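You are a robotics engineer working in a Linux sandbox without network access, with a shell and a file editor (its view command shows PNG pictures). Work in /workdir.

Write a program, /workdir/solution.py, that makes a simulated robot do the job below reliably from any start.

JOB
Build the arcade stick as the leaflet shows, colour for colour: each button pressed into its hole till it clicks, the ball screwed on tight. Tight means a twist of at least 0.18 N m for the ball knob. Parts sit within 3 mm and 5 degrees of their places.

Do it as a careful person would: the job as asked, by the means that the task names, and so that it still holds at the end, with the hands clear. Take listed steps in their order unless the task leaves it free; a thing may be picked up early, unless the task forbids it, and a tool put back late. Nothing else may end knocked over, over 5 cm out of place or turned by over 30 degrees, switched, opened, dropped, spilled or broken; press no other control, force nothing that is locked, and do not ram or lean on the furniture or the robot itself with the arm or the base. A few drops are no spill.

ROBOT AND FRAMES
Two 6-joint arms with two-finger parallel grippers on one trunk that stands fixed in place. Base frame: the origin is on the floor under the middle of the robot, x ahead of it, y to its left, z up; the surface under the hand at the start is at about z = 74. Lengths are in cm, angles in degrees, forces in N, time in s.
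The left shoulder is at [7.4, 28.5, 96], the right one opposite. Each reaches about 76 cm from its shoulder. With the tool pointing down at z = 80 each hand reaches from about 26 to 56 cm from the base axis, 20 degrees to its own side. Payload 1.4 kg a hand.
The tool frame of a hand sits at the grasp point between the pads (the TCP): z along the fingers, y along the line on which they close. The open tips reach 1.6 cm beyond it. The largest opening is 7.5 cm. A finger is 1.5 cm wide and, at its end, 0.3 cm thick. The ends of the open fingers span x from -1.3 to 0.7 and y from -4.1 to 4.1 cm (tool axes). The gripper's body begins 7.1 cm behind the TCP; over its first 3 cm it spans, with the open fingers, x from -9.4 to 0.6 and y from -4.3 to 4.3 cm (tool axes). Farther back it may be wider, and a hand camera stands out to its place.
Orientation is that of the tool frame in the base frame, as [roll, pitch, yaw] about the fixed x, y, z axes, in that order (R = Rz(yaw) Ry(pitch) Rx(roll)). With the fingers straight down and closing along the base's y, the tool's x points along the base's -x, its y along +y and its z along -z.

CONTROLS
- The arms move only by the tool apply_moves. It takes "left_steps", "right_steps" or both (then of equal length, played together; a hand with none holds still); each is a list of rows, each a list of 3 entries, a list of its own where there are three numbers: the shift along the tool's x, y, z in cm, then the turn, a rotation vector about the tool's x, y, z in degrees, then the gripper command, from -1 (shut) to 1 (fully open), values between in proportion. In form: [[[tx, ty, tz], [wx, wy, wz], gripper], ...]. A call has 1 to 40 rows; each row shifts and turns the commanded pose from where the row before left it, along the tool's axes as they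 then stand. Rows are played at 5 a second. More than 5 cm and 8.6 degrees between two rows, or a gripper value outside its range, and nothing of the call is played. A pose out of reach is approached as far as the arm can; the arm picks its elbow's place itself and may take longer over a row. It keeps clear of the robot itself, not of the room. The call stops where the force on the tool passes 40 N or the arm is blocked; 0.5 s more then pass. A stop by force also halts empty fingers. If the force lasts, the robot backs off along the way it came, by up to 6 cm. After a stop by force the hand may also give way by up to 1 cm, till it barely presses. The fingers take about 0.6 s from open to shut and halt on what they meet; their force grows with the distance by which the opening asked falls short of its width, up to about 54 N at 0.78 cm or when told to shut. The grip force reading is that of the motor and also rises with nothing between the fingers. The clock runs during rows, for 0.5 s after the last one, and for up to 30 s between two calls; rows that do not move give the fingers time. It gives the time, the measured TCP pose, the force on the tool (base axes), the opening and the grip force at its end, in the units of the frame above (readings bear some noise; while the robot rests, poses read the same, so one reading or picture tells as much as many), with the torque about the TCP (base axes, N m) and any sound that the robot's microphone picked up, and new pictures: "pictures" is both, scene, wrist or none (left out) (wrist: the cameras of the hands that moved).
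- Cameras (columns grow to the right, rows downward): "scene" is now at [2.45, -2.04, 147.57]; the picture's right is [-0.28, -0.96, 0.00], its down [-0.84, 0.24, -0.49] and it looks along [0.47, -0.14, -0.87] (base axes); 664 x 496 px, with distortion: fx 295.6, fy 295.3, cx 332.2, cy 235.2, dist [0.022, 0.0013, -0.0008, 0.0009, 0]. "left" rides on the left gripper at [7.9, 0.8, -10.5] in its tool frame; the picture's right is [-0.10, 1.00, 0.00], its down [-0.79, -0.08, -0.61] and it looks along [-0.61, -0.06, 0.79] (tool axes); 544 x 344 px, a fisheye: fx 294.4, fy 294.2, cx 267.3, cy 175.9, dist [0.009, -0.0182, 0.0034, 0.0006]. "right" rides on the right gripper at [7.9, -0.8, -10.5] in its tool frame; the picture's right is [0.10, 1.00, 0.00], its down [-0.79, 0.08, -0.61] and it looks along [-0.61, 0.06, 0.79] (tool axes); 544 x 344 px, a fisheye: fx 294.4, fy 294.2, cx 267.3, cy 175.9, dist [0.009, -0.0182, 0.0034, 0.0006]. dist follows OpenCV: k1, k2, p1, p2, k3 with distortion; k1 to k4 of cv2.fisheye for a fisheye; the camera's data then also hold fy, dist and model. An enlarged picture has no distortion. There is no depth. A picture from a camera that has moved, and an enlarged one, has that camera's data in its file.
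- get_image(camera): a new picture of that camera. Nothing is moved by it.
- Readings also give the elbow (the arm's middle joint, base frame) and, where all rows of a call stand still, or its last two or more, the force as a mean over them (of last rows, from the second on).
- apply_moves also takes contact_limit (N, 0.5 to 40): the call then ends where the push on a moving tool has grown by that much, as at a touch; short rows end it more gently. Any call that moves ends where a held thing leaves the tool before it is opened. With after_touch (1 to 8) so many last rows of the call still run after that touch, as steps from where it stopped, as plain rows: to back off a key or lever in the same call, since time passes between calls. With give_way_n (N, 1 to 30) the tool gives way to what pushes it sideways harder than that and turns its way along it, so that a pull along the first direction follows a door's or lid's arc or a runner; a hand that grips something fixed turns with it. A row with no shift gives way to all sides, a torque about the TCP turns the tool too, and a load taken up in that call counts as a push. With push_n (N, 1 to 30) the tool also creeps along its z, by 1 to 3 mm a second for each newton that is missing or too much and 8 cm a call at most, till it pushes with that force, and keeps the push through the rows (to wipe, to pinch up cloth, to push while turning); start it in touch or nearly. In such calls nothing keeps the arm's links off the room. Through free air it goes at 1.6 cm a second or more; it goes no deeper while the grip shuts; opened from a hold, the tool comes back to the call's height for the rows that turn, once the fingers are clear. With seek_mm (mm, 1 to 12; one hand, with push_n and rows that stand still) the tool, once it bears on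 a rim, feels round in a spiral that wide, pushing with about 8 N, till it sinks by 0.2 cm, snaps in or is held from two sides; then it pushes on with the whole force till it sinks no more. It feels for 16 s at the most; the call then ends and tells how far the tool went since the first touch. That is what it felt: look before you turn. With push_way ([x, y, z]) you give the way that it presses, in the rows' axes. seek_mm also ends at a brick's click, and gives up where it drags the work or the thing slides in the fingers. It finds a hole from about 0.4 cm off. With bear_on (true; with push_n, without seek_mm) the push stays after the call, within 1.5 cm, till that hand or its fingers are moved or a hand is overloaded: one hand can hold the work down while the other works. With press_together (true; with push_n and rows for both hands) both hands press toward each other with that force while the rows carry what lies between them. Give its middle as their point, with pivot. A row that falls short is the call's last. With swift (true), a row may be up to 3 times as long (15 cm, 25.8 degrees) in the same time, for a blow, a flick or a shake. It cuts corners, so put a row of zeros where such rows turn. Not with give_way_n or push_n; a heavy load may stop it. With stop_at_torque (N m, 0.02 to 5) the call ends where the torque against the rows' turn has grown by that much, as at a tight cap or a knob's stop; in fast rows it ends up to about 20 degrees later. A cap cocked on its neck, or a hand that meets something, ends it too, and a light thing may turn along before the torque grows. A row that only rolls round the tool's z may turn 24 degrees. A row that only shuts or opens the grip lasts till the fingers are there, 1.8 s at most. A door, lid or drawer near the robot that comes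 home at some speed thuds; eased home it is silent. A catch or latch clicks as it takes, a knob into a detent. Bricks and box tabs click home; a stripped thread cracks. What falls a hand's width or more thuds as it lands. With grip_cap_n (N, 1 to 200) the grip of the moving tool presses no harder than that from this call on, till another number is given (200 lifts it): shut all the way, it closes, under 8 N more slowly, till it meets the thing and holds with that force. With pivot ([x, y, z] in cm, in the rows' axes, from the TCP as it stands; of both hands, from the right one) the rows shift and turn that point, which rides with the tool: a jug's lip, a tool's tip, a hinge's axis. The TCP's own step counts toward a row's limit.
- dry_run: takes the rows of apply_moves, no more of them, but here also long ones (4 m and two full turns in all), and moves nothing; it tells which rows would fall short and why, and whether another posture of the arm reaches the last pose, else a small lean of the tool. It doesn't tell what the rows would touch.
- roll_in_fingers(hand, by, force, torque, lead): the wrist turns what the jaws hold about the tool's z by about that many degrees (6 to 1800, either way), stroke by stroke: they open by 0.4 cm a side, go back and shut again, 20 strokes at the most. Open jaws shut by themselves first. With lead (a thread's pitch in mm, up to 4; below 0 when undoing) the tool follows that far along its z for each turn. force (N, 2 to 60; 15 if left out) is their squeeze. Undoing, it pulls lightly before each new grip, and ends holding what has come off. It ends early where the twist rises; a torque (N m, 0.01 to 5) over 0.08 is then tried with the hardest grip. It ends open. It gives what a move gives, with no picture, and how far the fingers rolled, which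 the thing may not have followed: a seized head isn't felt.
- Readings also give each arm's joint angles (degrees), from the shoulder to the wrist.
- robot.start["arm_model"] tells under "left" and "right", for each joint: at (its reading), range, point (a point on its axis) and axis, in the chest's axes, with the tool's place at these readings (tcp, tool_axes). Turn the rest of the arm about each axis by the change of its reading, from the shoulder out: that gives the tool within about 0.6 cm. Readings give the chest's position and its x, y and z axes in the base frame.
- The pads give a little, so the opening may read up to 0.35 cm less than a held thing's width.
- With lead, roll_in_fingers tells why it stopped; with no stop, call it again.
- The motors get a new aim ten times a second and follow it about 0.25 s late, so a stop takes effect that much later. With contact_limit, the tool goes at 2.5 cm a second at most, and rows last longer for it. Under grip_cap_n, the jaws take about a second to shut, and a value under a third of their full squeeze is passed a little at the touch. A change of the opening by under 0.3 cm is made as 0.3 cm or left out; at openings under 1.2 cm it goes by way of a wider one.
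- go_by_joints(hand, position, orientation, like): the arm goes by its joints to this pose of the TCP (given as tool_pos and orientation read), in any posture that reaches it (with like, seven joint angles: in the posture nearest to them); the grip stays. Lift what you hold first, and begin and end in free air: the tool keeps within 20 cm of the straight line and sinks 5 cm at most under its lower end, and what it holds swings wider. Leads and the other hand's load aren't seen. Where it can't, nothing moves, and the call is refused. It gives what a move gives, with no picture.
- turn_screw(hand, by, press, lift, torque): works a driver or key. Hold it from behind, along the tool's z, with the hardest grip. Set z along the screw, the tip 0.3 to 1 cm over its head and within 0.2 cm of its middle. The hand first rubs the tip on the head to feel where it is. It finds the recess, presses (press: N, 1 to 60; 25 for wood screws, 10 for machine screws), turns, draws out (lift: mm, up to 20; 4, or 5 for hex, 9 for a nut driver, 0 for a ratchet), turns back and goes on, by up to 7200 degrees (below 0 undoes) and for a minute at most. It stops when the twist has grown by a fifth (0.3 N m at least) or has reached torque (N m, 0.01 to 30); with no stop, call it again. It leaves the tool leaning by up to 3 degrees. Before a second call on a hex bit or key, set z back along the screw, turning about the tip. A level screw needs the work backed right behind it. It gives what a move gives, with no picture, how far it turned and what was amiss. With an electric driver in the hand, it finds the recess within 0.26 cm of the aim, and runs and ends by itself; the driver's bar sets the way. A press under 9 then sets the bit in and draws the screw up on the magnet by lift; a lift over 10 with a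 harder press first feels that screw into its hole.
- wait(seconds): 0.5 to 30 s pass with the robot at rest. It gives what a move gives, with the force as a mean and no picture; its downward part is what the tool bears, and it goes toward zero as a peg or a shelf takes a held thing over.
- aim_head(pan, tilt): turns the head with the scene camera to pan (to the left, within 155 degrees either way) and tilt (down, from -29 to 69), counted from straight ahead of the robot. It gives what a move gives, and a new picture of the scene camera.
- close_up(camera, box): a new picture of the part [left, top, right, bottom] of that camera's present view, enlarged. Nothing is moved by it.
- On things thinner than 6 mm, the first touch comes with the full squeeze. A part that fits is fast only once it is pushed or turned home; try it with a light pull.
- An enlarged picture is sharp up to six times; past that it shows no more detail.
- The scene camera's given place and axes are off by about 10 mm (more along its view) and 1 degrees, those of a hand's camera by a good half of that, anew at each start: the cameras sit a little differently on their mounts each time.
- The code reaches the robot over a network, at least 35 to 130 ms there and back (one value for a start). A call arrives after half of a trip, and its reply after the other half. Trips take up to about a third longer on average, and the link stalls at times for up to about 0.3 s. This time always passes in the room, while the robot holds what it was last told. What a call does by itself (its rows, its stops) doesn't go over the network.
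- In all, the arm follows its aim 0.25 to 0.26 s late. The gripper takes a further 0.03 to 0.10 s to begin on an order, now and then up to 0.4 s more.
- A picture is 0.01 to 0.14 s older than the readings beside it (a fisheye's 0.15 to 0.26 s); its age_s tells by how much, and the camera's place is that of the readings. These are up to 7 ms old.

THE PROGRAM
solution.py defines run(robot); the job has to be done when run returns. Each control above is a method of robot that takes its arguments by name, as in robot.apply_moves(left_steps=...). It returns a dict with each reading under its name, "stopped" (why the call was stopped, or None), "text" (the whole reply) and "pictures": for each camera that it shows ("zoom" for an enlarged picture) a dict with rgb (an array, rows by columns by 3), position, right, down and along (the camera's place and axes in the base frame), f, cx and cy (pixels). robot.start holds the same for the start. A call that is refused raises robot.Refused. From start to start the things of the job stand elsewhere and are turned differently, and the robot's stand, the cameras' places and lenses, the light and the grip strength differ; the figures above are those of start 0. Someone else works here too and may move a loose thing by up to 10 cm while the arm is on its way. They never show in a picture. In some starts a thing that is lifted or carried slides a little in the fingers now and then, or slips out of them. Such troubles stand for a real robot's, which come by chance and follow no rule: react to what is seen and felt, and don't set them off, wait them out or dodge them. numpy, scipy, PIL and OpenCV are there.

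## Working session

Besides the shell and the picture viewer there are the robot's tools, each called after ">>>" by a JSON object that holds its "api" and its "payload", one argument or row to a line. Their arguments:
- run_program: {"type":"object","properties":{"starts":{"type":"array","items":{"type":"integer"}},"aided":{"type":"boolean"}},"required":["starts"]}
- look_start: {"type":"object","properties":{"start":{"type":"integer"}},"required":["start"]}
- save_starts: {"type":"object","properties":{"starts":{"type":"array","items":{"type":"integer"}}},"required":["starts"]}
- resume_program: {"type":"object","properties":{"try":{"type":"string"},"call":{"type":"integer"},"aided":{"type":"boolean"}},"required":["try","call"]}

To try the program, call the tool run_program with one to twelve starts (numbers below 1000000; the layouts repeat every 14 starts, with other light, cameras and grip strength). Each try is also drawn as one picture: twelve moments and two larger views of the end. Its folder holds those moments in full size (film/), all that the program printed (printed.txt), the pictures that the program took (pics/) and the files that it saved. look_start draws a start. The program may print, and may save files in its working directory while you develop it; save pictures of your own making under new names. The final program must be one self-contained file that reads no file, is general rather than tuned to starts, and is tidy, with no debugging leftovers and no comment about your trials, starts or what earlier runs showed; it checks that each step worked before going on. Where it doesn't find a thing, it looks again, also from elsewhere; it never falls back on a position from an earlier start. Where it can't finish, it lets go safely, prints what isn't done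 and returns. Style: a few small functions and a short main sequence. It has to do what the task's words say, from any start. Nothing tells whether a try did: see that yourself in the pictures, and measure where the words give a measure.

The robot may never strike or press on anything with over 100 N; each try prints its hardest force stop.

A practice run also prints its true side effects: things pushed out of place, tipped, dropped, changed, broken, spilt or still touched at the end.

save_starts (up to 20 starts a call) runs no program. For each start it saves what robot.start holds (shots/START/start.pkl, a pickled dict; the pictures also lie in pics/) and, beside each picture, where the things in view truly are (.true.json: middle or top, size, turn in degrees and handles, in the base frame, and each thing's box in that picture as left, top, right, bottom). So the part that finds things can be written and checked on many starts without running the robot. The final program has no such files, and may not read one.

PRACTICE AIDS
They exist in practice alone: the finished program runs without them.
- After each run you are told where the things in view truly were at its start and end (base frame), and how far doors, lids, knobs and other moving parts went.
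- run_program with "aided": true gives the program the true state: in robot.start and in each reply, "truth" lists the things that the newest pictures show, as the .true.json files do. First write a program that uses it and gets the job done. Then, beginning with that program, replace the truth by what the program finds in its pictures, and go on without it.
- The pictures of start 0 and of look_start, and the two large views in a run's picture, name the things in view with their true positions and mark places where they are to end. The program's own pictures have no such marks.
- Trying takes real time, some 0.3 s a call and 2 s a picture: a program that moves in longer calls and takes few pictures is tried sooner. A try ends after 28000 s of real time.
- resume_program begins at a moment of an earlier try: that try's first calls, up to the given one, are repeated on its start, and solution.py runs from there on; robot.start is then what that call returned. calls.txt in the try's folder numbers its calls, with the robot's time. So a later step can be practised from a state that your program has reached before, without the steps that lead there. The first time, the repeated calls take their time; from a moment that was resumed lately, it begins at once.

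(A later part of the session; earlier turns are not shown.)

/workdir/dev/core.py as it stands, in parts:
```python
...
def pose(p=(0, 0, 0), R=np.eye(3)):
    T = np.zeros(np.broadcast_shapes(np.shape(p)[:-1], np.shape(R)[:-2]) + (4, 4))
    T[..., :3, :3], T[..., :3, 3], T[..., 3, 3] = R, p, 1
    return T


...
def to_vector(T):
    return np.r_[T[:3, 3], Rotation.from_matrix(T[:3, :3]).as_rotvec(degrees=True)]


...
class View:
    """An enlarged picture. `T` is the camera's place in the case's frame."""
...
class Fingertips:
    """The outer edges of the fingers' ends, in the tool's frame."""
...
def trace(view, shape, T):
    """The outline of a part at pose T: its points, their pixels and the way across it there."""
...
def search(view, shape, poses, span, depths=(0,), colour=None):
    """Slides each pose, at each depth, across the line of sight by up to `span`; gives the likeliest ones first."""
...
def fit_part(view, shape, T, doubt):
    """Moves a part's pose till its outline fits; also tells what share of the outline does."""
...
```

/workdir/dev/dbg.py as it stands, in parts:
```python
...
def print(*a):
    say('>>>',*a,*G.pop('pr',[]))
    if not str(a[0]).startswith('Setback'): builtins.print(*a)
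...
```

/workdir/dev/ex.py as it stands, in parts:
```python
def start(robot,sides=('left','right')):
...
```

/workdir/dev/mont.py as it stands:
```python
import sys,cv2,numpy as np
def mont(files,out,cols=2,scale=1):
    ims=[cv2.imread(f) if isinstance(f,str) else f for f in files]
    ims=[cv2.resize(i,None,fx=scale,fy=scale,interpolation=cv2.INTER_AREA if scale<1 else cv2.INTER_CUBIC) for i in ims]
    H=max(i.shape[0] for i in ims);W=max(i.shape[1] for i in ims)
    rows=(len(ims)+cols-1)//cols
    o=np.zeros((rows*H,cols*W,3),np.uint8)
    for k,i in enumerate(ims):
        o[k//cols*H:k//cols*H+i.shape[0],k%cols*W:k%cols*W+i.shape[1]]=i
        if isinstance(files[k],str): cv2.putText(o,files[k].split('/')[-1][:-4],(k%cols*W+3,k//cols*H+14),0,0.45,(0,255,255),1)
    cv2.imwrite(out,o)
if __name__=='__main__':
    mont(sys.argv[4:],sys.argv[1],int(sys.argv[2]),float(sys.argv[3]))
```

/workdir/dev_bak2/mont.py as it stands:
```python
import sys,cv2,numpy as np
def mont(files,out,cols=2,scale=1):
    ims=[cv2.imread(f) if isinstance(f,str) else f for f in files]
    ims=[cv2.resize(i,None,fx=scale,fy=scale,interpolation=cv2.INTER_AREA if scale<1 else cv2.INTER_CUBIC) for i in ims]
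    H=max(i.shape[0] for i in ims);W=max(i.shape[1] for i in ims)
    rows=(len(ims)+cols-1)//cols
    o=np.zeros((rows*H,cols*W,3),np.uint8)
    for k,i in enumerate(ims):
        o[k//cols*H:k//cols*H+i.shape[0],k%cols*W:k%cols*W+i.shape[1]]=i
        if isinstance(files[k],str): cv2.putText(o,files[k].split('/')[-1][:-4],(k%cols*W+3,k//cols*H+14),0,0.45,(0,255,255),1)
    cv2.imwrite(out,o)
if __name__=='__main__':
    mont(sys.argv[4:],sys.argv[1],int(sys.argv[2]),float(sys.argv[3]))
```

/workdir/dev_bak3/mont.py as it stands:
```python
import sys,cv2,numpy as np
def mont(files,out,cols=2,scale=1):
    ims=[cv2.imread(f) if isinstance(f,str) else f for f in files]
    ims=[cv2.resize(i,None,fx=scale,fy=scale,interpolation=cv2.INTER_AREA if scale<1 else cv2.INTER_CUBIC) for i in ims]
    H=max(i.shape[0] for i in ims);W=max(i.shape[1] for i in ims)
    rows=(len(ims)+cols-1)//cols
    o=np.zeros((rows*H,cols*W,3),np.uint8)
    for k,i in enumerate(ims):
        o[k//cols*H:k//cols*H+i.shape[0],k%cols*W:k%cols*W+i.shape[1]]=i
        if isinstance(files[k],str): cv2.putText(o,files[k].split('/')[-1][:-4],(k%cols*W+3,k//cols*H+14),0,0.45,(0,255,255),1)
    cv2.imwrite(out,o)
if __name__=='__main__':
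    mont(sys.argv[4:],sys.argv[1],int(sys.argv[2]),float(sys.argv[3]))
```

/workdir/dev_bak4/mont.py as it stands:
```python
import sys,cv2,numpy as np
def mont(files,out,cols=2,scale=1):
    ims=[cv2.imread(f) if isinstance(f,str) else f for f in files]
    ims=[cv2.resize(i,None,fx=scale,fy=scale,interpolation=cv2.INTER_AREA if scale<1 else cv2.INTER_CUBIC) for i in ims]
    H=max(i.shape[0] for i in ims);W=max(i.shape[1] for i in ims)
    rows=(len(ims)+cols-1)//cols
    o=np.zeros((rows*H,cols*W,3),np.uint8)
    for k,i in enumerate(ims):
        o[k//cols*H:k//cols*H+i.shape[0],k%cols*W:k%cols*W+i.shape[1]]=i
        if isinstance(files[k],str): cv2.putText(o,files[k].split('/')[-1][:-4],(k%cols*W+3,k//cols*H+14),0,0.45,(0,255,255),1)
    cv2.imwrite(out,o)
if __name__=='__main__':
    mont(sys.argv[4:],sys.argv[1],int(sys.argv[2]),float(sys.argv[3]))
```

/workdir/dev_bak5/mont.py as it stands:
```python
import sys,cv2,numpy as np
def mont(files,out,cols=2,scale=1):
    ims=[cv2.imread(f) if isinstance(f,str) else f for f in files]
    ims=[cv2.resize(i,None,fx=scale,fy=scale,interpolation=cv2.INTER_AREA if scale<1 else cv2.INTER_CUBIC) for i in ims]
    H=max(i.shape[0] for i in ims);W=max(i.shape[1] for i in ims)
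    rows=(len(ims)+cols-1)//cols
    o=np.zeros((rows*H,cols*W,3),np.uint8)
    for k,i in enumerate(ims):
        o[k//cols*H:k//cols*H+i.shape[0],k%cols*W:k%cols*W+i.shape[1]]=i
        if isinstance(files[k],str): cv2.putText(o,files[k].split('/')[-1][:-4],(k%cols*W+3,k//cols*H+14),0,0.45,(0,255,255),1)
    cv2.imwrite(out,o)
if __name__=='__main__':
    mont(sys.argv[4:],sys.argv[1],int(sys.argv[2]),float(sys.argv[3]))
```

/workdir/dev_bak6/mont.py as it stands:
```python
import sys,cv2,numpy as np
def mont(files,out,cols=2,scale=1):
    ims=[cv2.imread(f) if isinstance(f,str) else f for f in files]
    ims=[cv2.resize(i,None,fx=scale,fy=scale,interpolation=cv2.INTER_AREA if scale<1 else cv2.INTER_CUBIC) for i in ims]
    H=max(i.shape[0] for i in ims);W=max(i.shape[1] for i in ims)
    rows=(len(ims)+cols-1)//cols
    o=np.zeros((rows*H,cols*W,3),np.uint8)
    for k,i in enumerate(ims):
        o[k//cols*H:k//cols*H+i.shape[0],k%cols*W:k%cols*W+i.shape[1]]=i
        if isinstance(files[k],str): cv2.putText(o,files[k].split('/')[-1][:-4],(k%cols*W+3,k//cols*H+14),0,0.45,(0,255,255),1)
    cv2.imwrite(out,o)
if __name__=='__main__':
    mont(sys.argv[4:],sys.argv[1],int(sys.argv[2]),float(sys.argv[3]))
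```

View /tmp/a.png

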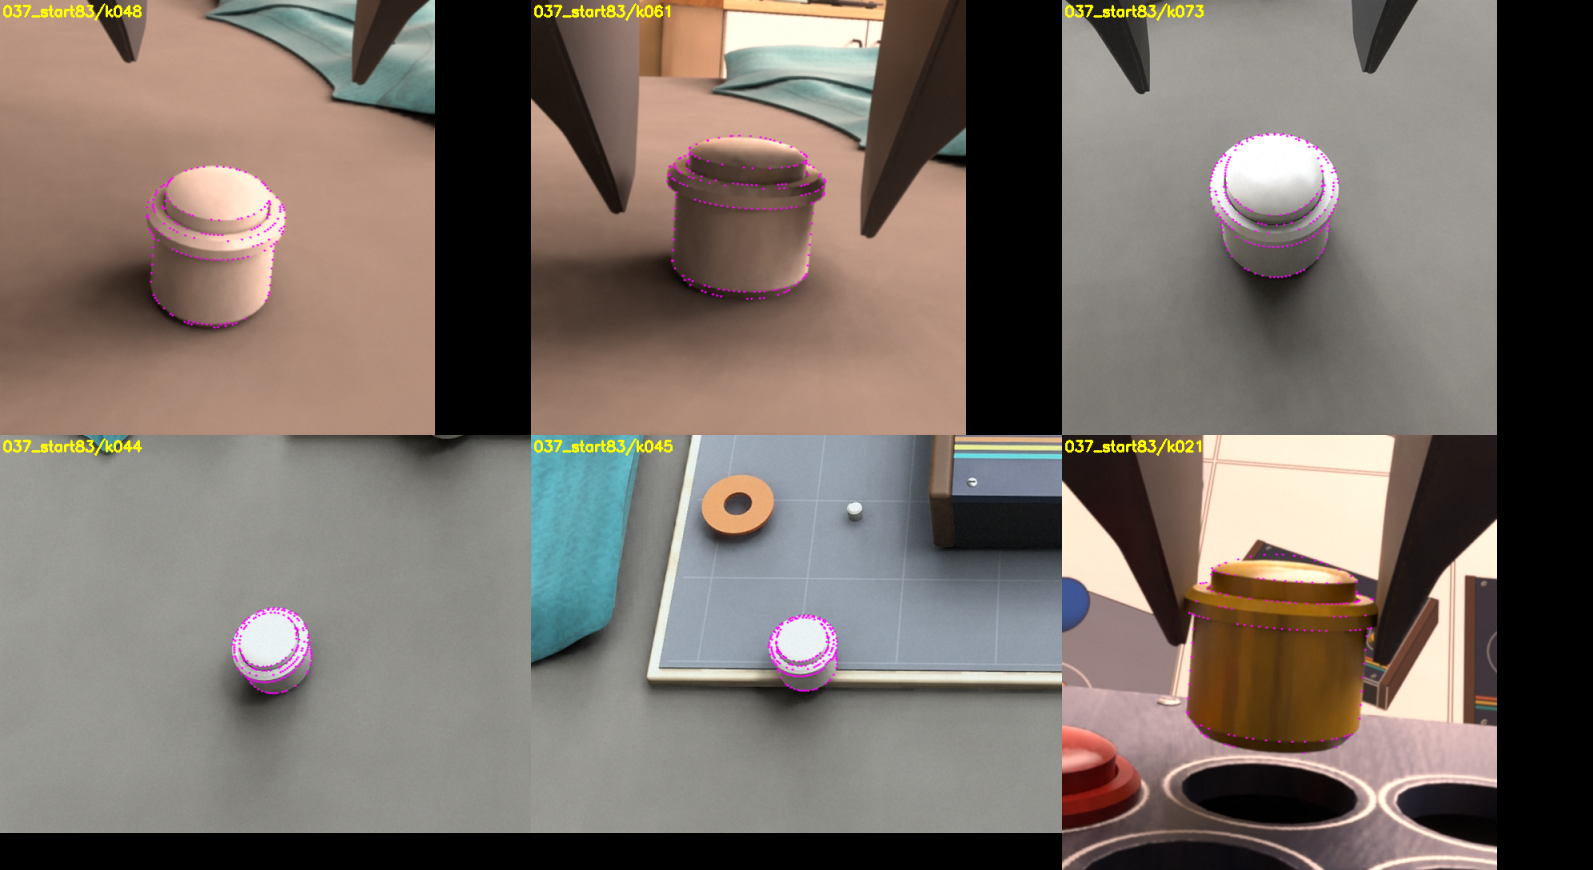

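View /tmp/b.png

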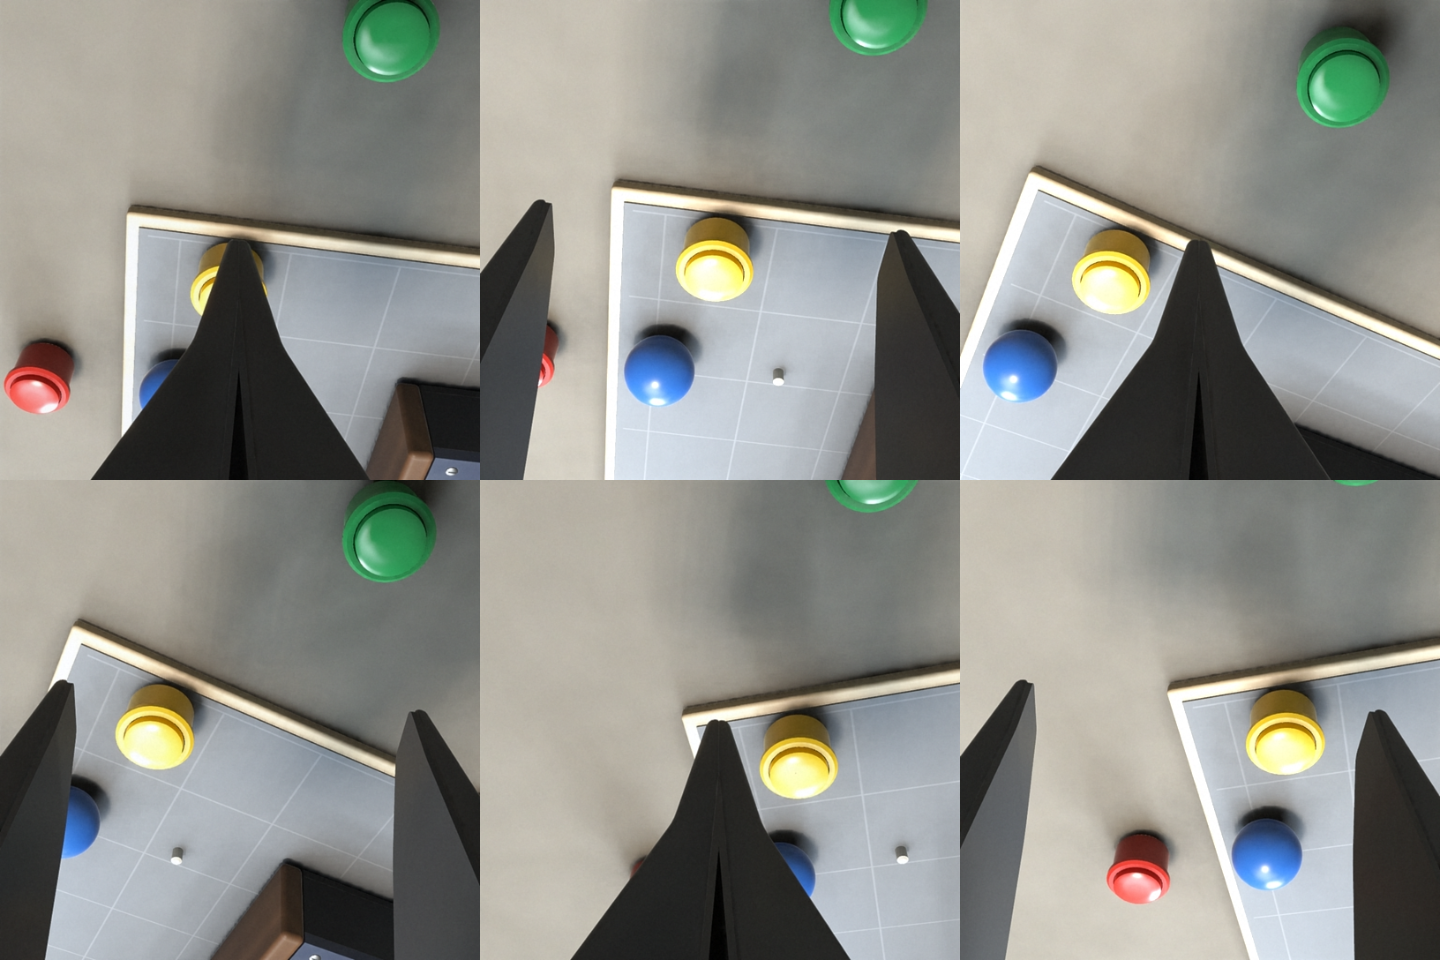

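```bash
cd /workdir/dev; cat ../runs/037_start77/pics/067_zoom.json; echo; tail -32 ../runs/037_start77/calls.txt | cut -c1-220; cat tips4.py | head -60; ls ../runs/037_start77
```

```text
{"position": [24.03, -30.64, 102.42], "right": [-0.1035, 0.9946, 0.0022], "down": [0.784, 0.0802, 0.6155], "along": [0.612, 0.0654, -0.7881], "f": 803.7, "cx": 280.6, "cy": 298.2, "age_s": 0.238}
41 56.2 s close_up
42 58.3 s apply_moves
43 59.2 s apply_moves
44 59.3 s close_up
45 61.3 s apply_moves
46 62.3 s apply_moves
47 62.3 s close_up
48 64.8 s apply_moves
49 65.7 s apply_moves
50 65.8 s close_up
51 68.7 s apply_moves
52 70.0 s apply_moves
53 71.0 s apply_moves
54 71.0 s close_up
55 72.3 s apply_moves
56 73.3 s apply_moves
57 73.3 s close_up
58 74.8 s apply_moves
59 76.0 s apply_moves
60 76.9 s apply_moves
61 77.0 s close_up
62 78.4 s apply_moves
63 79.3 s apply_moves
64 79.4 s close_up
65 81.7 s apply_moves
66 82.8 s apply_moves
67 83.8 s apply_moves
68 83.8 s close_up
69 85.1 s apply_moves
70 86.0 s apply_moves
71 86.1 s close_up
72 89.2 s apply_moves
from core import *
from prof import mkview,loadk,mont
import glob,time
np.set_printoptions(precision=3,suppress=True,linewidth=200)
D=[loadk(f) for f in sorted(glob.glob('../runs/006_start4/*fing.pkl'))]
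print([{k:v for k,v in d.items() if k not in('rgb','T')} for d in D])
M=loadk('../runs/008_start4/k010_tips.pkl')['T']
V=[mkview(d) for d in D]
for v in V:v.T=M
T0=search(V[3],Fingertips(0),[np.eye(4)],1.3)[0];T0,q=fit_part(V[3],Fingertips(0),T0,[.5,.5,.5,.3,.3,.3]);print(q,to_vector(T0))
for d,v in zip(D[:3],V):
  w=[d[k] for k in d if k in('w','width')][0]
  for e in (0,.1,.2,.3):
    T=search(v,Fingertips(w+e),[T0],0,np.arange(-3,3,.1))[0]
    T,q=fit_part(v,Fingertips(w+e),T,[.5,.5,.5,.4,.4,.4]);print(w,e,round(q,2),apply(T,[.5,0,1.6]))
calls.txt
dbg.txt
film
film.png
pics
printed.txt
solution.py
```

```bash
cd /workdir/dev; cat > x.py <<'E'
from core import *
import json,glob,sys
from mont import mont
np.set_printoptions(precision=2,suppress=True,linewidth=200)
def load(f):
    j=json.load(open(f+'.json'));j['rgb']=cv2.imread(f+'.png')[:,:,::-1];return View(j)
M={'right':pose((7.9,-.8,-10.5),Rotation.from_matrix(np.array([[.1,1,0],[-.79,.08,-.61],[-.61,.06,.79]]).T).as_matrix())}
ims=[]
for a,b in ((64,67),(72,75),(80,83)):
    T=np.eye(4)
    for n,(width,span,depths) in zip((a,b),((0,1.5,(0,)),(6,0,np.arange(-2,2,.1)))):
        v=load(f'../runs/037_start77/pics/{n:03d}_zoom')
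        v.T=M['right'];tips=Fingertips(width)
        G=search(v,tips,[T],span,depths)[0]
        T,share=fit_part(v,tips,G,(0.2,0.2,0.2,0.3,0.3,0.3))
        print(n,to_vector(G),to_vector(T),share)
        im=np.ascontiguousarray(v.rgb.astype(np.uint8)[:,:,::-1])
        for p in trace(v,tips,T)[1]: cv2.circle(im,tuple(np.int32(p*16)),12,(255,0,255),-1,cv2.LINE_AA,4)
        ims.append(im)
mont(ims,'/tmp/a.png',3,1)
E
python3 x.py
```

```text
64 [-0.49 -0.05 -0.36  0.    0.    0.  ] [-0.48 -0.1  -0.2   0.21  0.03  0.  ] 0.890625
67 [ 0.27 -0.16 -1.13  0.21  0.03  0.  ] [ 0.33 -0.17 -1.34  0.19  0.01 -0.  ] 0.5555555555555556
72 [-0.49 -0.05 -0.36  0.    0.    0.  ] [-0.48 -0.1  -0.19  0.29  0.02  0.  ] 0.9375
75 [ 0.21 -0.16 -1.04  0.29  0.02  0.  ] [ 0.29 -0.17 -1.34  0.31 -0.01 -0.  ] 0.5789473684210527
80 [-0.49 -0.05 -0.36  0.    0.    0.  ] [-0.39 -0.11 -0.32  0.19 -0.06  0.  ] 0.8275862068965517
83 [ 0.24 -0.16 -1.1   0.19 -0.06  0.  ] [ 0.23 -0.16 -1.1   0.18 -0.09 -0.  ] 0.5
```

View /tmp/a.png

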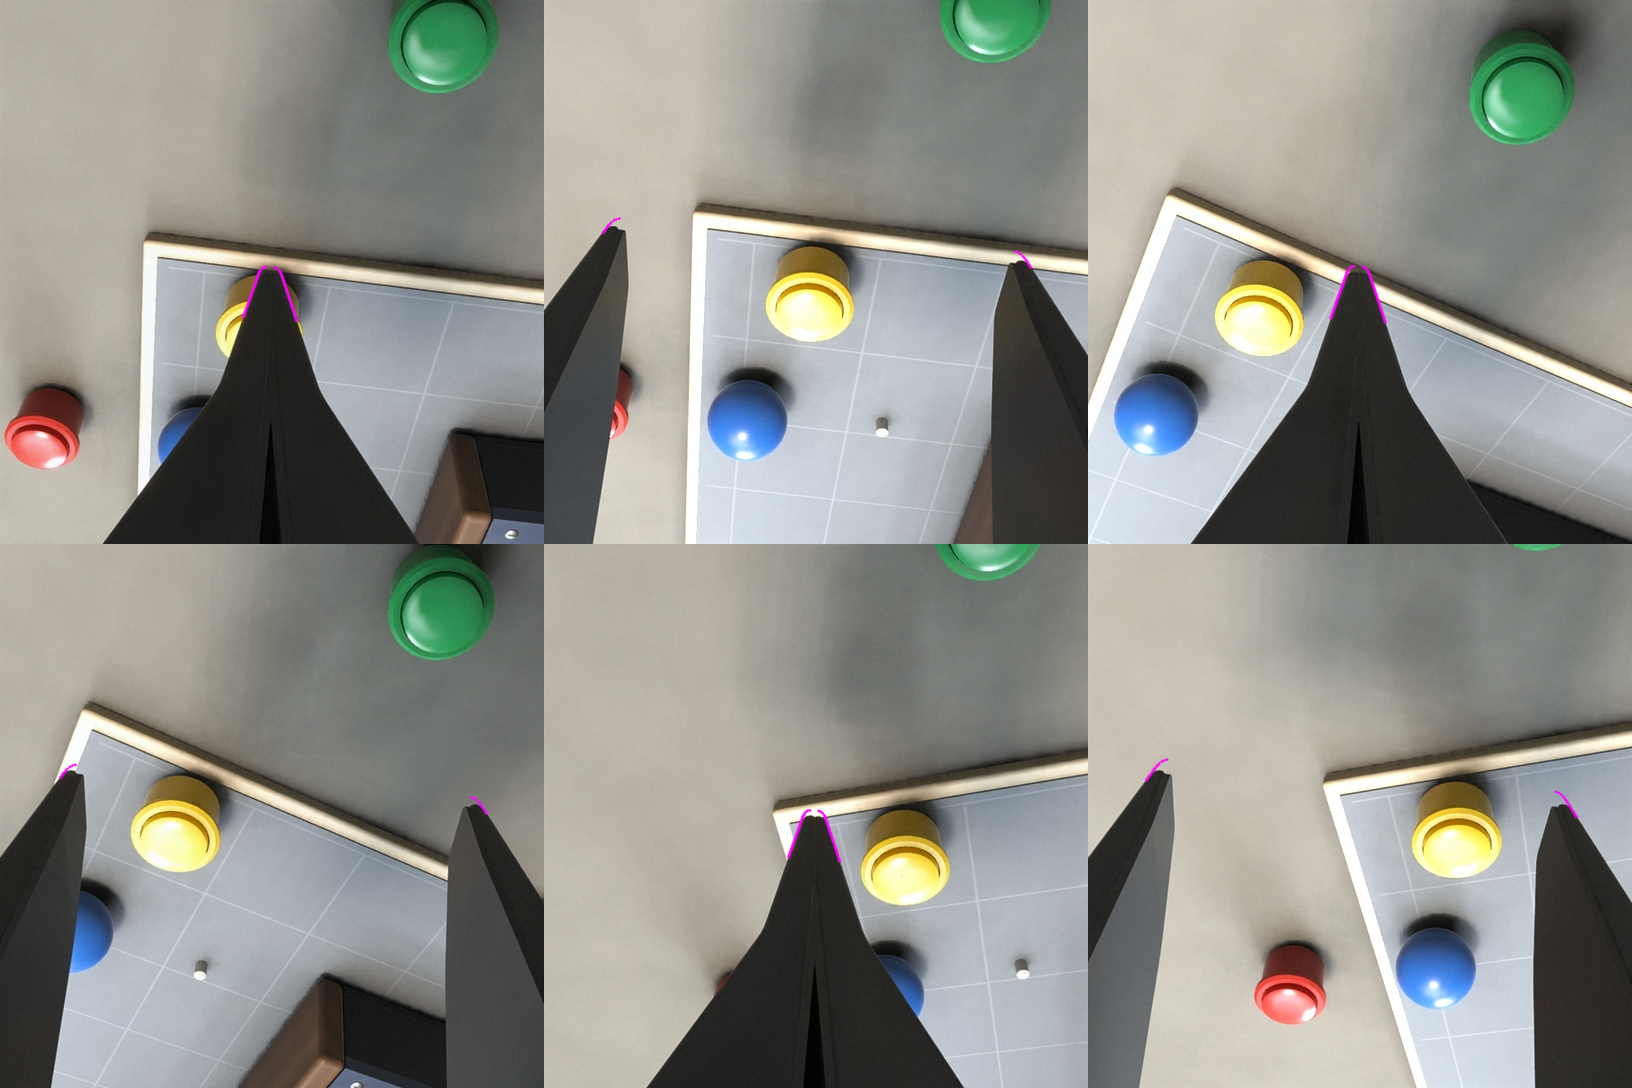

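```bash
cd /workdir/dev; cat > x.py <<'E'
import glob,json,cv2,numpy as np,pickle
from mont import mont
np.set_printoptions(precision=2,suppress=True,linewidth=200)
fs=sorted(glob.glob('../runs/037_start83/pics/*.png'));print(len(fs))
ims=[cv2.resize(cv2.imread(f),(260,260)) for f in fs[:70]]
for im,f in zip(ims,fs): cv2.putText(im,f[-12:-4],(3,20),0,0.6,(0,255,255),2)
mont(ims[:60],'/tmp/a.png',10,.7)
R=[]
for s in sorted(glob.glob('../shots/*/start.pkl')):
    d=pickle.load(open(s,'rb'));r=[]
    for c in ('scene','left','right'):
        m=np.median(d['pictures'][c]['rgb'].reshape(-1,3),0);r+=[np.log(m[0]/m[1]),np.log(m[2]/m[1])]
    R.append(r)
R=np.array(R);print(len(R),R.mean(0),R.std(0),R.min(0),R.max(0));print(np.corrcoef(R.T))
E
python3 x.py
```

```text
193
74 [ 0.02 -0.06  0.01 -0.06  0.02 -0.06] [0.04 0.04 0.04 0.04 0.04 0.04] [-0.07 -0.15 -0.09 -0.18 -0.1  -0.16] [0.11 0.05 0.12 0.02 0.12 0.01]
[[ 1.   -0.67  0.46 -0.43  0.5  -0.48]
 [-0.67  1.   -0.45  0.72 -0.44  0.73]
 [ 0.46 -0.45  1.   -0.74  0.55 -0.55]
 [-0.43  0.72 -0.74  1.   -0.46  0.76]
 [ 0.5  -0.44  0.55 -0.46  1.   -0.77]
 [-0.48  0.73 -0.55  0.76 -0.77  1.  ]]
```

View /tmp/a.png

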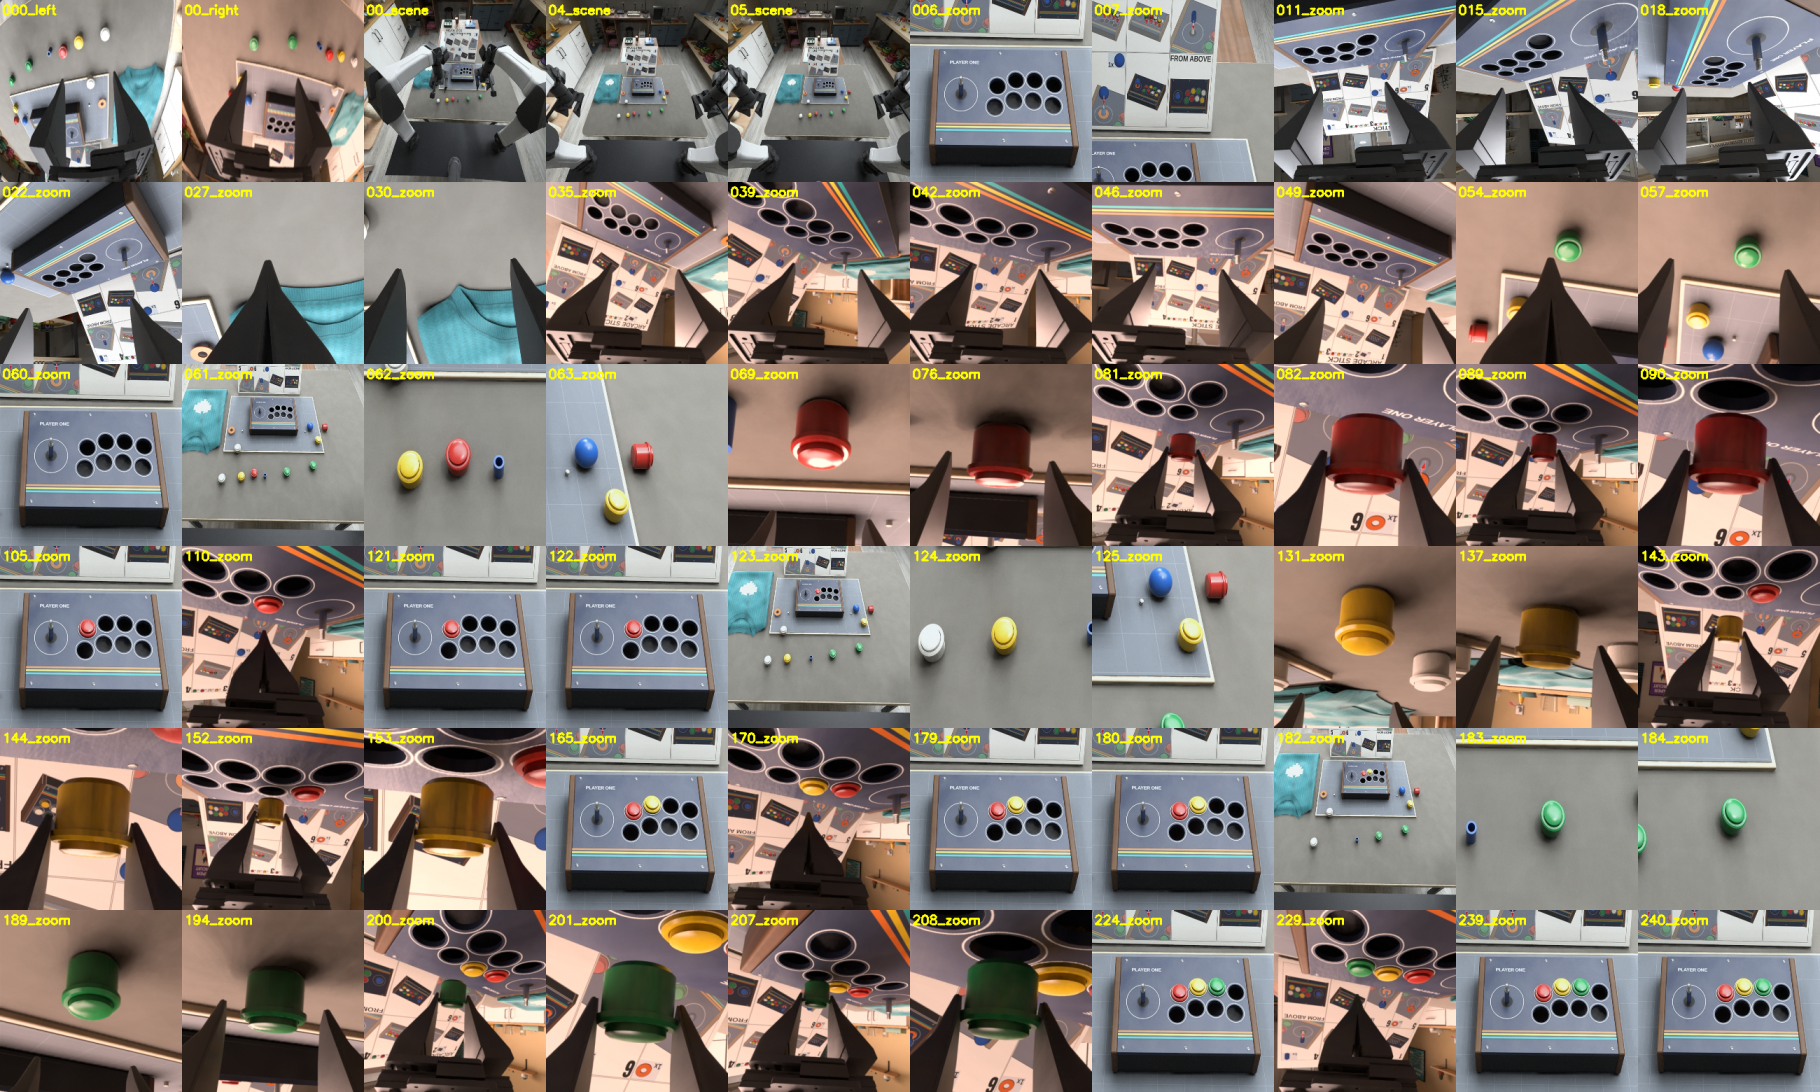

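```bash
cd /workdir/runs; for s in 71 75 76 70 87; do echo == $s; grep -E "stroke|>>>|seated blue ball" 037_start$s/dbg.txt | tail -n +1 | tail -$([ $s = 71 ] && echo 34 || echo 12) | cut -c1-175; done
```

```text
== 71
    stroke 0.04 18 25 0.08 tool [-0.25  8.02  4.79] dq [ 0.39  1.46 -0.7   0.12 -1.1   0.09] F [-14.9, 4.8, 0.9] w 3.33 25.6
    stroke 0.11 18 25 0.15 tool [-0.14  8.13  5.2 ] dq [ 0.15  1.09  0.38 -0.84 -1.    0.3 ] F [-15.0, 5.3, 1.3] w 3.3 25.2
    stroke 0.02 18 25 0.11 tool [-0.29  8.24  4.81] dq [ 0.19  1.02 -0.14 -0.52 -0.86  0.17] F [-12.9, 4.8, -0.2] w 3.27 25.6
    stroke 0.08 18 25 0.12 tool [-0.19  8.03  5.11] dq [ 0.38  1.52 -0.06 -0.63 -1.    0.08] F [-13.4, 5.5, 2.5] w 3.27 20.9
    stroke 0.09 18 25 0.16 tool [-0.18  8.06  5.32] dq [ 0.21  1.56 -0.55  0.27 -0.82  0.44] F [-13.8, 5.6, 1.7] w 3.27 26.4
    stroke 0.06 18 25 0.14 tool [-0.31  7.93  5.1 ] dq [ 0.39  1.22 -0.13 -0.11 -1.    0.41] F [-14.2, 5.3, 1.3] w 3.27 21.2
    stroke 0.15 18 25 0.15 tool [-0.22  8.05  4.89] dq [ 0.24  1.22 -0.2  -0.75 -1.   -0.35] F [-14.4, 5.2, 1.7] w 3.27 25.5
    stroke 0.12 6 36 0.13 tool [-0.32  7.73  5.29] dq [ 0.46  0.82  0.9  -1.63 -1.61  0.02] F [2.5, -3.0, 4.9] w 3.27 30.9
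    stroke 0.03 18 25 0.08 tool [-0.22  8.01  4.92] dq [ 0.33  1.62 -1.18  0.7  -1.    0.27] F [-8.6, 3.5, 1.6] w 3.3 26.0
    stroke 0.30 18 25 0.4 tool [-0.19  7.98  4.92] dq [ 0.34  1.06 -0.12  0.23 -1.11  1.8 ] F [-11.3, 3.7, 1.0] w 3.33 28.3
    stroke 0.38 6 36 0.48 tool [-0.39  7.8   4.85] dq [ 0.45  0.37  0.71 -1.39 -2.48  1.85] F [7.6, -5.7, 2.2] w 3.27 29.7
    stroke 0.21 6 36 0.33 tool [-0.46  7.73  4.82] dq [ 0.41 -0.39  1.38 -1.58 -1.95  1.57] F [5.5, -5.5, 1.9] w 3.27 30.3
    stroke 0.18 6 36 0.27 tool [-0.26  7.81  5.21] dq [ 0.53  0.8   1.01 -0.88 -2.26  1.12] F [2.5, -2.5, 5.2] w 3.3 32.9
    stroke 0.20 6 36 0.25 tool [-0.44  7.74  4.57] dq [ 0.42  0.12  0.92 -0.75 -1.64  1.54] F [3.7, -2.7, 2.2] w 3.33 32.3
    stroke 0.33 6 36 0.42 tool [-0.08  7.73  5.28] dq [ 0.5   0.4   1.34 -1.13 -2.59  1.83] F [2.1, -3.7, 4.2] w 3.33 33.7
    stroke 0.20 6 36 0.32 tool [-0.34  7.76  4.82] dq [ 0.52  0.6   0.43 -0.27 -2.28  1.66] F [3.2, -2.9, 2.9] w 3.33 33.2
    stroke 0.18 6 36 0.29 tool [-0.58  7.79  4.62] dq [ 0.46  0.24  0.23 -0.31 -1.83  1.7 ] F [4.1, -3.7, 1.2] w 3.33 32.3
    stroke 0.41 6 36 0.46 tool [-0.2   7.72  5.18] dq [ 0.43  0.51  1.44 -1.52 -2.36  1.11] F [7.3, -5.9, 3.9] w 3.33 33.2
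    stroke 0.29 6 36 0.4 tool [-0.28  7.78  4.83] dq [ 0.45  0.44  0.81 -0.42 -2.5   1.64] F [6.5, -5.9, 2.6] w 3.33 33.1
    stroke 0.28 6 36 0.33 tool [-0.37  7.74  5.25] dq [ 0.51  0.86  0.76 -1.28 -2.23  1.26] F [-0.3, -0.7, 3.3] w 3.33 32.6
    stroke 0.28 6 36 0.41 tool [-0.25  7.7   5.  ] dq [ 0.51  0.38  1.21 -0.47 -2.33  1.5 ] F [4.9, -5.8, 3.6] w 3.36 32.9
    stroke 0.22 6 36 0.33 tool [-0.54  7.79  4.9 ] dq [ 0.55  0.71  0.93 -1.83 -2.17  1.51] F [0.6, -2.9, 4.5] w 3.33 32.4
    stroke 0.25 6 36 0.42 tool [-0.58  7.78  4.33] dq [ 0.54 -0.39  0.83 -0.62 -2.51  2.2 ] F [3.7, -2.9, 2.0] w 3.36 32.2
    stroke 0.26 6 36 0.33 tool [-0.53  7.77  5.05] dq [ 0.6   0.77  0.65 -1.84 -1.97  1.64] F [1.1, -3.5, 4.3] w 3.33 32.2
>>> Setback: the ball did not get tight.
    k147 seated blue ball OK 0.92 0.98 [0.02 7.8  4.22] d [ 0.02 -0.    0.06] tilt 0.2 
  stroke left 19 44
    stroke 0.29 6 36 0.33 tool [-0.35  7.73  4.34] dq [ 0.6   0.6   0.41 -0.47 -2.04  1.39] F [4.1, -3.8, 2.3] w 3.33 32.0
    stroke 0.54 6 36 0.64 tool [-0.01  7.71  4.67] dq [ 0.45  0.53  1.24  0.03 -3.18  3.04] F [3.1, -3.6, 3.6] w 3.33 33.7
    stroke 0.29 6 36 0.41 tool [-0.35  7.82  4.39] dq [ 0.42  0.56  0.31  0.17 -1.87  1.19] F [6.0, -4.3, 1.5] w 3.33 32.9
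    stroke 0.31 6 36 0.41 tool [-0.25  7.75  4.28] dq [ 0.51  0.4   1.13 -1.61 -2.64  1.69] F [-1.6, -0.8, 2.8] w 3.33 32.3
    stroke 0.31 6 36 0.38 tool [-0.13  7.74  4.72] dq [ 0.48  0.67  0.73 -0.41 -2.5   1.5 ] F [6.1, -4.6, 2.7] w 3.33 32.9
    k154 seated blue ball OK 0.92 0.99 [0.02 7.8  4.23] d [ 0.02 -0.    0.07] tilt 0.1 
>>> The arcade stick is built.
== 75
    stroke 0.03 18 25 0.11 tool [-0.24  7.97  5.41] dq [ 0.63  2.02 -1.2  -0.01 -0.62  0.68] F [-0.8, 0.2, 2.6] w 3.28 21.4
    stroke -0.01 18 25 0.06 tool [-0.26  7.86  5.19] dq [ 0.66  1.49 -1.04  0.37 -0.45  0.84] F [-15.3, 4.2, 0.6] w 3.28 21.9
    stroke 0.07 18 25 0.1 tool [-0.22  7.93  5.27] dq [ 0.57  1.75 -1.03 -0.16 -0.7   0.21] F [-13.7, 4.2, 1.6] w 3.28 22.0
    stroke 0.09 18 25 0.12 tool [-0.25  7.97  5.14] dq [ 0.63  1.89 -1.26  0.21 -0.53  0.56] F [-10.3, 3.6, 0.9] w 3.3 21.8
    stroke 0.01 18 25 0.03 tool [-0.2   7.92  5.2 ] dq [ 0.71  1.57 -0.93  0.1  -0.84  0.27] F [-11.1, 3.4, -0.1] w 3.28 21.7
    stroke 0.23 18 25 0.27 tool [-0.23  8.08  5.08] dq [ 0.78  2.12 -2.03  0.97 -0.53  1.88] F [-9.7, 2.5, 0.4] w 3.3 21.9
    stroke 0.27 6 36 0.36 tool [-0.09  7.7   5.17] dq [ 0.74  1.14 -0.13 -0.16 -1.    2.08] F [1.3, -2.0, 4.5] w 3.33 32.2
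    stroke 0.26 6 36 0.37 tool [0.   7.54 5.27] dq [ 0.8   0.59  0.68 -0.76 -2.15  2.36] F [1.5, -1.4, 4.0] w 3.33 31.3
    stroke 0.30 6 36 0.39 tool [0.05 7.6  5.33] dq [ 0.73  0.67  0.63 -0.64 -2.    2.2 ] F [7.3, -4.4, 2.4] w 3.33 30.4
    stroke 0.30 6 36 0.4 tool [0.09 7.6  5.28] dq [ 0.64  0.75  0.38 -0.34 -1.79  2.21] F [4.2, -4.7, 3.6] w 3.33 30.9
    k147 seated blue ball OK 0.89 0.99 [0.   7.8  4.26] d [0.   0.   0.09] tilt 0.2 
>>> The arcade stick is built.
== 76
    stroke 0.03 18 25 0.06 tool [-0.31  7.88  5.07] dq [ 0.31  1.01 -0.4   0.36 -0.22  0.71] F [-3.3, 2.1, 1.4] w 3.3 26.9
    stroke 0.08 18 25 0.14 tool [-0.29  7.82  5.02] dq [ 0.18  0.81 -0.04  0.11 -0.22  0.94] F [-12.0, 2.7, 0.1] w 3.3 21.1
    stroke -0.01 18 25 0.06 tool [-0.31  7.86  5.16] dq [ 0.4   1.74 -1.37  0.63 -0.4   0.51] F [-2.2, 0.8, 2.0] w 3.26 26.1
    stroke -0.02 18 25 0.07 tool [-0.33  7.96  4.89] dq [ 0.34  1.22 -0.87  0.45 -0.7   1.08] F [-9.6, 1.4, 1.1] w 3.3 25.8
    stroke 0.12 18 25 0.23 tool [-0.2   8.02  5.05] dq [ 0.31  1.29 -0.47  0.68 -0.72  1.81] F [2.5, -0.3, 2.0] w 3.3 20.8
    stroke 0.22 18 25 0.35 tool [-0.09  7.76  4.82] dq [ 0.57  1.03 -0.43  1.4  -1.35  2.27] F [-5.2, -1.0, 0.4] w 3.37 26.4
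    stroke 0.32 6 36 0.39 tool [0.01 7.68 5.18] dq [ 0.57  0.01  0.93  0.76 -2.74  1.89] F [4.0, -2.6, 1.5] w 3.33 31.8
    stroke 0.30 6 36 0.38 tool [-0.29  7.7   4.6 ] dq [ 0.64 -0.19  0.66  0.15 -2.23  2.19] F [1.5, -2.1, 0.6] w 3.33 31.5
    stroke 0.32 6 36 0.44 tool [-0.21  7.73  5.02] dq [ 0.42  0.13  1.09  0.1  -2.23  1.93] F [3.6, -3.7, 2.4] w 3.33 31.3
    stroke 0.32 6 36 0.38 tool [-0.27  7.7   5.01] dq [ 0.62  0.16  0.99  0.05 -2.8   2.02] F [-1.1, 0.0, 1.3] w 3.3 30.8
    k148 seated blue ball OK 0.82 0.99 [0.   7.81 4.26] d [0.   0.01 0.1 ] tilt 0.0 
>>> The arcade stick is built.
== 70
    stroke -0.01 18 25 -0.01 tool [-0.21  7.72  5.16] dq [ 0.11  1.18  0.21 -0.58 -0.82 -0.17] F [-2.1, -2.8, 2.8] w 3.3 21.3
    stroke 0.04 18 25 0.06 tool [-0.2   7.66  5.19] dq [ 0.17  1.3  -0.12 -0.28 -1.   -0.05] F [-8.9, -7.1, 0.6] w 3.3 21.3
    stroke 0.00 18 25 0.03 tool [-0.27  7.71  5.27] dq [ 0.11  1.71 -0.31 -0.3  -0.7  -0.02] F [0.5, -0.4, 3.6] w 3.27 20.8
    stroke 0.09 18 25 0.13 tool [-0.35  7.74  5.18] dq [ 0.01  1.31  0.23 -0.97 -0.68 -0.46] F [-12.0, -8.6, 1.9] w 3.3 21.1
    stroke 0.02 18 25 0.02 tool [-0.25  7.64  5.25] dq [ 0.13  1.83 -0.29 -0.04 -0.57  0.23] F [1.5, 1.0, 3.6] w 3.27 20.8
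    stroke 0.06 18 25 0.08 tool [-0.2   7.62  5.17] dq [ 0.11  1.57 -0.24 -0.37 -0.65 -0.13] F [-13.4, -8.8, 2.2] w 3.27 21.1
    stroke 0.07 18 25 0.05 tool [-0.23  7.69  5.36] dq [ 0.04  1.82 -0.8  -0.   -0.72 -0.01] F [-10.8, -7.3, 1.0] w 3.27 20.9
    stroke 0.29 18 25 0.37 tool [-0.22  7.68  5.25] dq [ 0.09  1.71 -0.64  0.21 -1.    1.97] F [-10.1, -7.7, 0.5] w 3.3 21.7
    stroke 0.59 6 36 0.68 tool [-0.    7.6   5.29] dq [ 0.32  0.87  0.73 -0.46 -3.15  2.82] F [-3.7, -3.3, 3.1] w 3.33 33.9
    stroke 0.44 6 36 0.53 tool [-0.08  7.55  5.27] dq [ 0.25  0.65  0.75 -0.56 -2.5   2.56] F [4.2, -0.6, 3.6] w 3.33 32.5
    k136 seated blue ball OK 0.76 0.97 [0.01 7.8  4.25] d [ 0.01 -0.    0.08] tilt 0.1 
>>> The arcade stick is built.
== 87
    stroke 0.08 6 36 0.08 tool [-0.44  7.73  4.59] dq [ 0.73  1.01  0.45 -1.03 -1.24  1.31] F [-1.2, -0.5, 3.9] w 3.3 34.0
    stroke 0.10 17 25 0.1 tool [-0.25  7.87  4.42] dq [ 0.1   1.68 -1.18  0.75  0.09  0.72] F [-14.3, 4.3, 1.4] w 3.3 20.6
    stroke 0.10 17 25 0.11 tool [-0.29  7.9   4.28] dq [ 0.24  1.82 -1.81  1.03 -0.33  0.97] F [-12.2, 3.9, 2.0] w 3.3 21.0
    stroke 0.12 17 25 0.11 tool [-0.17  7.82  4.19] dq [ 0.26  1.77 -2.13  1.51 -0.45  0.58] F [-14.0, 3.9, 0.7] w 3.33 20.6
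    stroke 0.11 17 25 0.12 tool [-0.29  7.84  4.44] dq [ 0.04  1.74 -1.02  1.34 -0.07  1.83] F [-14.0, 4.3, 3.9] w 3.35 22.5
    stroke 0.12 17 25 0.13 tool [-0.27  7.81  4.68] dq [ 0.16  1.43 -0.93  0.98 -0.15  1.72] F [-10.9, 3.6, 0.4] w 3.35 22.8
    stroke 0.25 17 25 0.28 tool [-0.22  7.95  4.63] dq [ 0.2   1.7  -1.01  0.25 -0.85  1.89] F [-13.8, 4.2, 2.3] w 3.3 21.3
    stroke 0.25 6 36 0.35 tool [0.   7.62 4.33] dq [ 0.3   0.15  0.55  1.39 -2.24  1.75] F [5.2, -4.0, 1.2] w 3.27 32.7
    stroke 0.58 6 36 0.62 tool [0.26 7.56 4.53] dq [ 0.38 -0.    0.47  2.2  -2.9   2.62] F [-0.7, -0.4, 1.1] w 3.27 34.3
    stroke 0.89 6 36 0.95 tool [-0.14  7.71  4.84] dq [ 0.77  0.92  0.36 -0.47 -4.32  2.91] F [0.8, -5.9, 3.1] w 3.35 38.3
    k153 seated blue ball OK 0.87 0.97 [0.04 7.8  4.2 ] d [ 0.04 -0.    0.03] tilt 1.4 
>>> The arcade stick is built.
```

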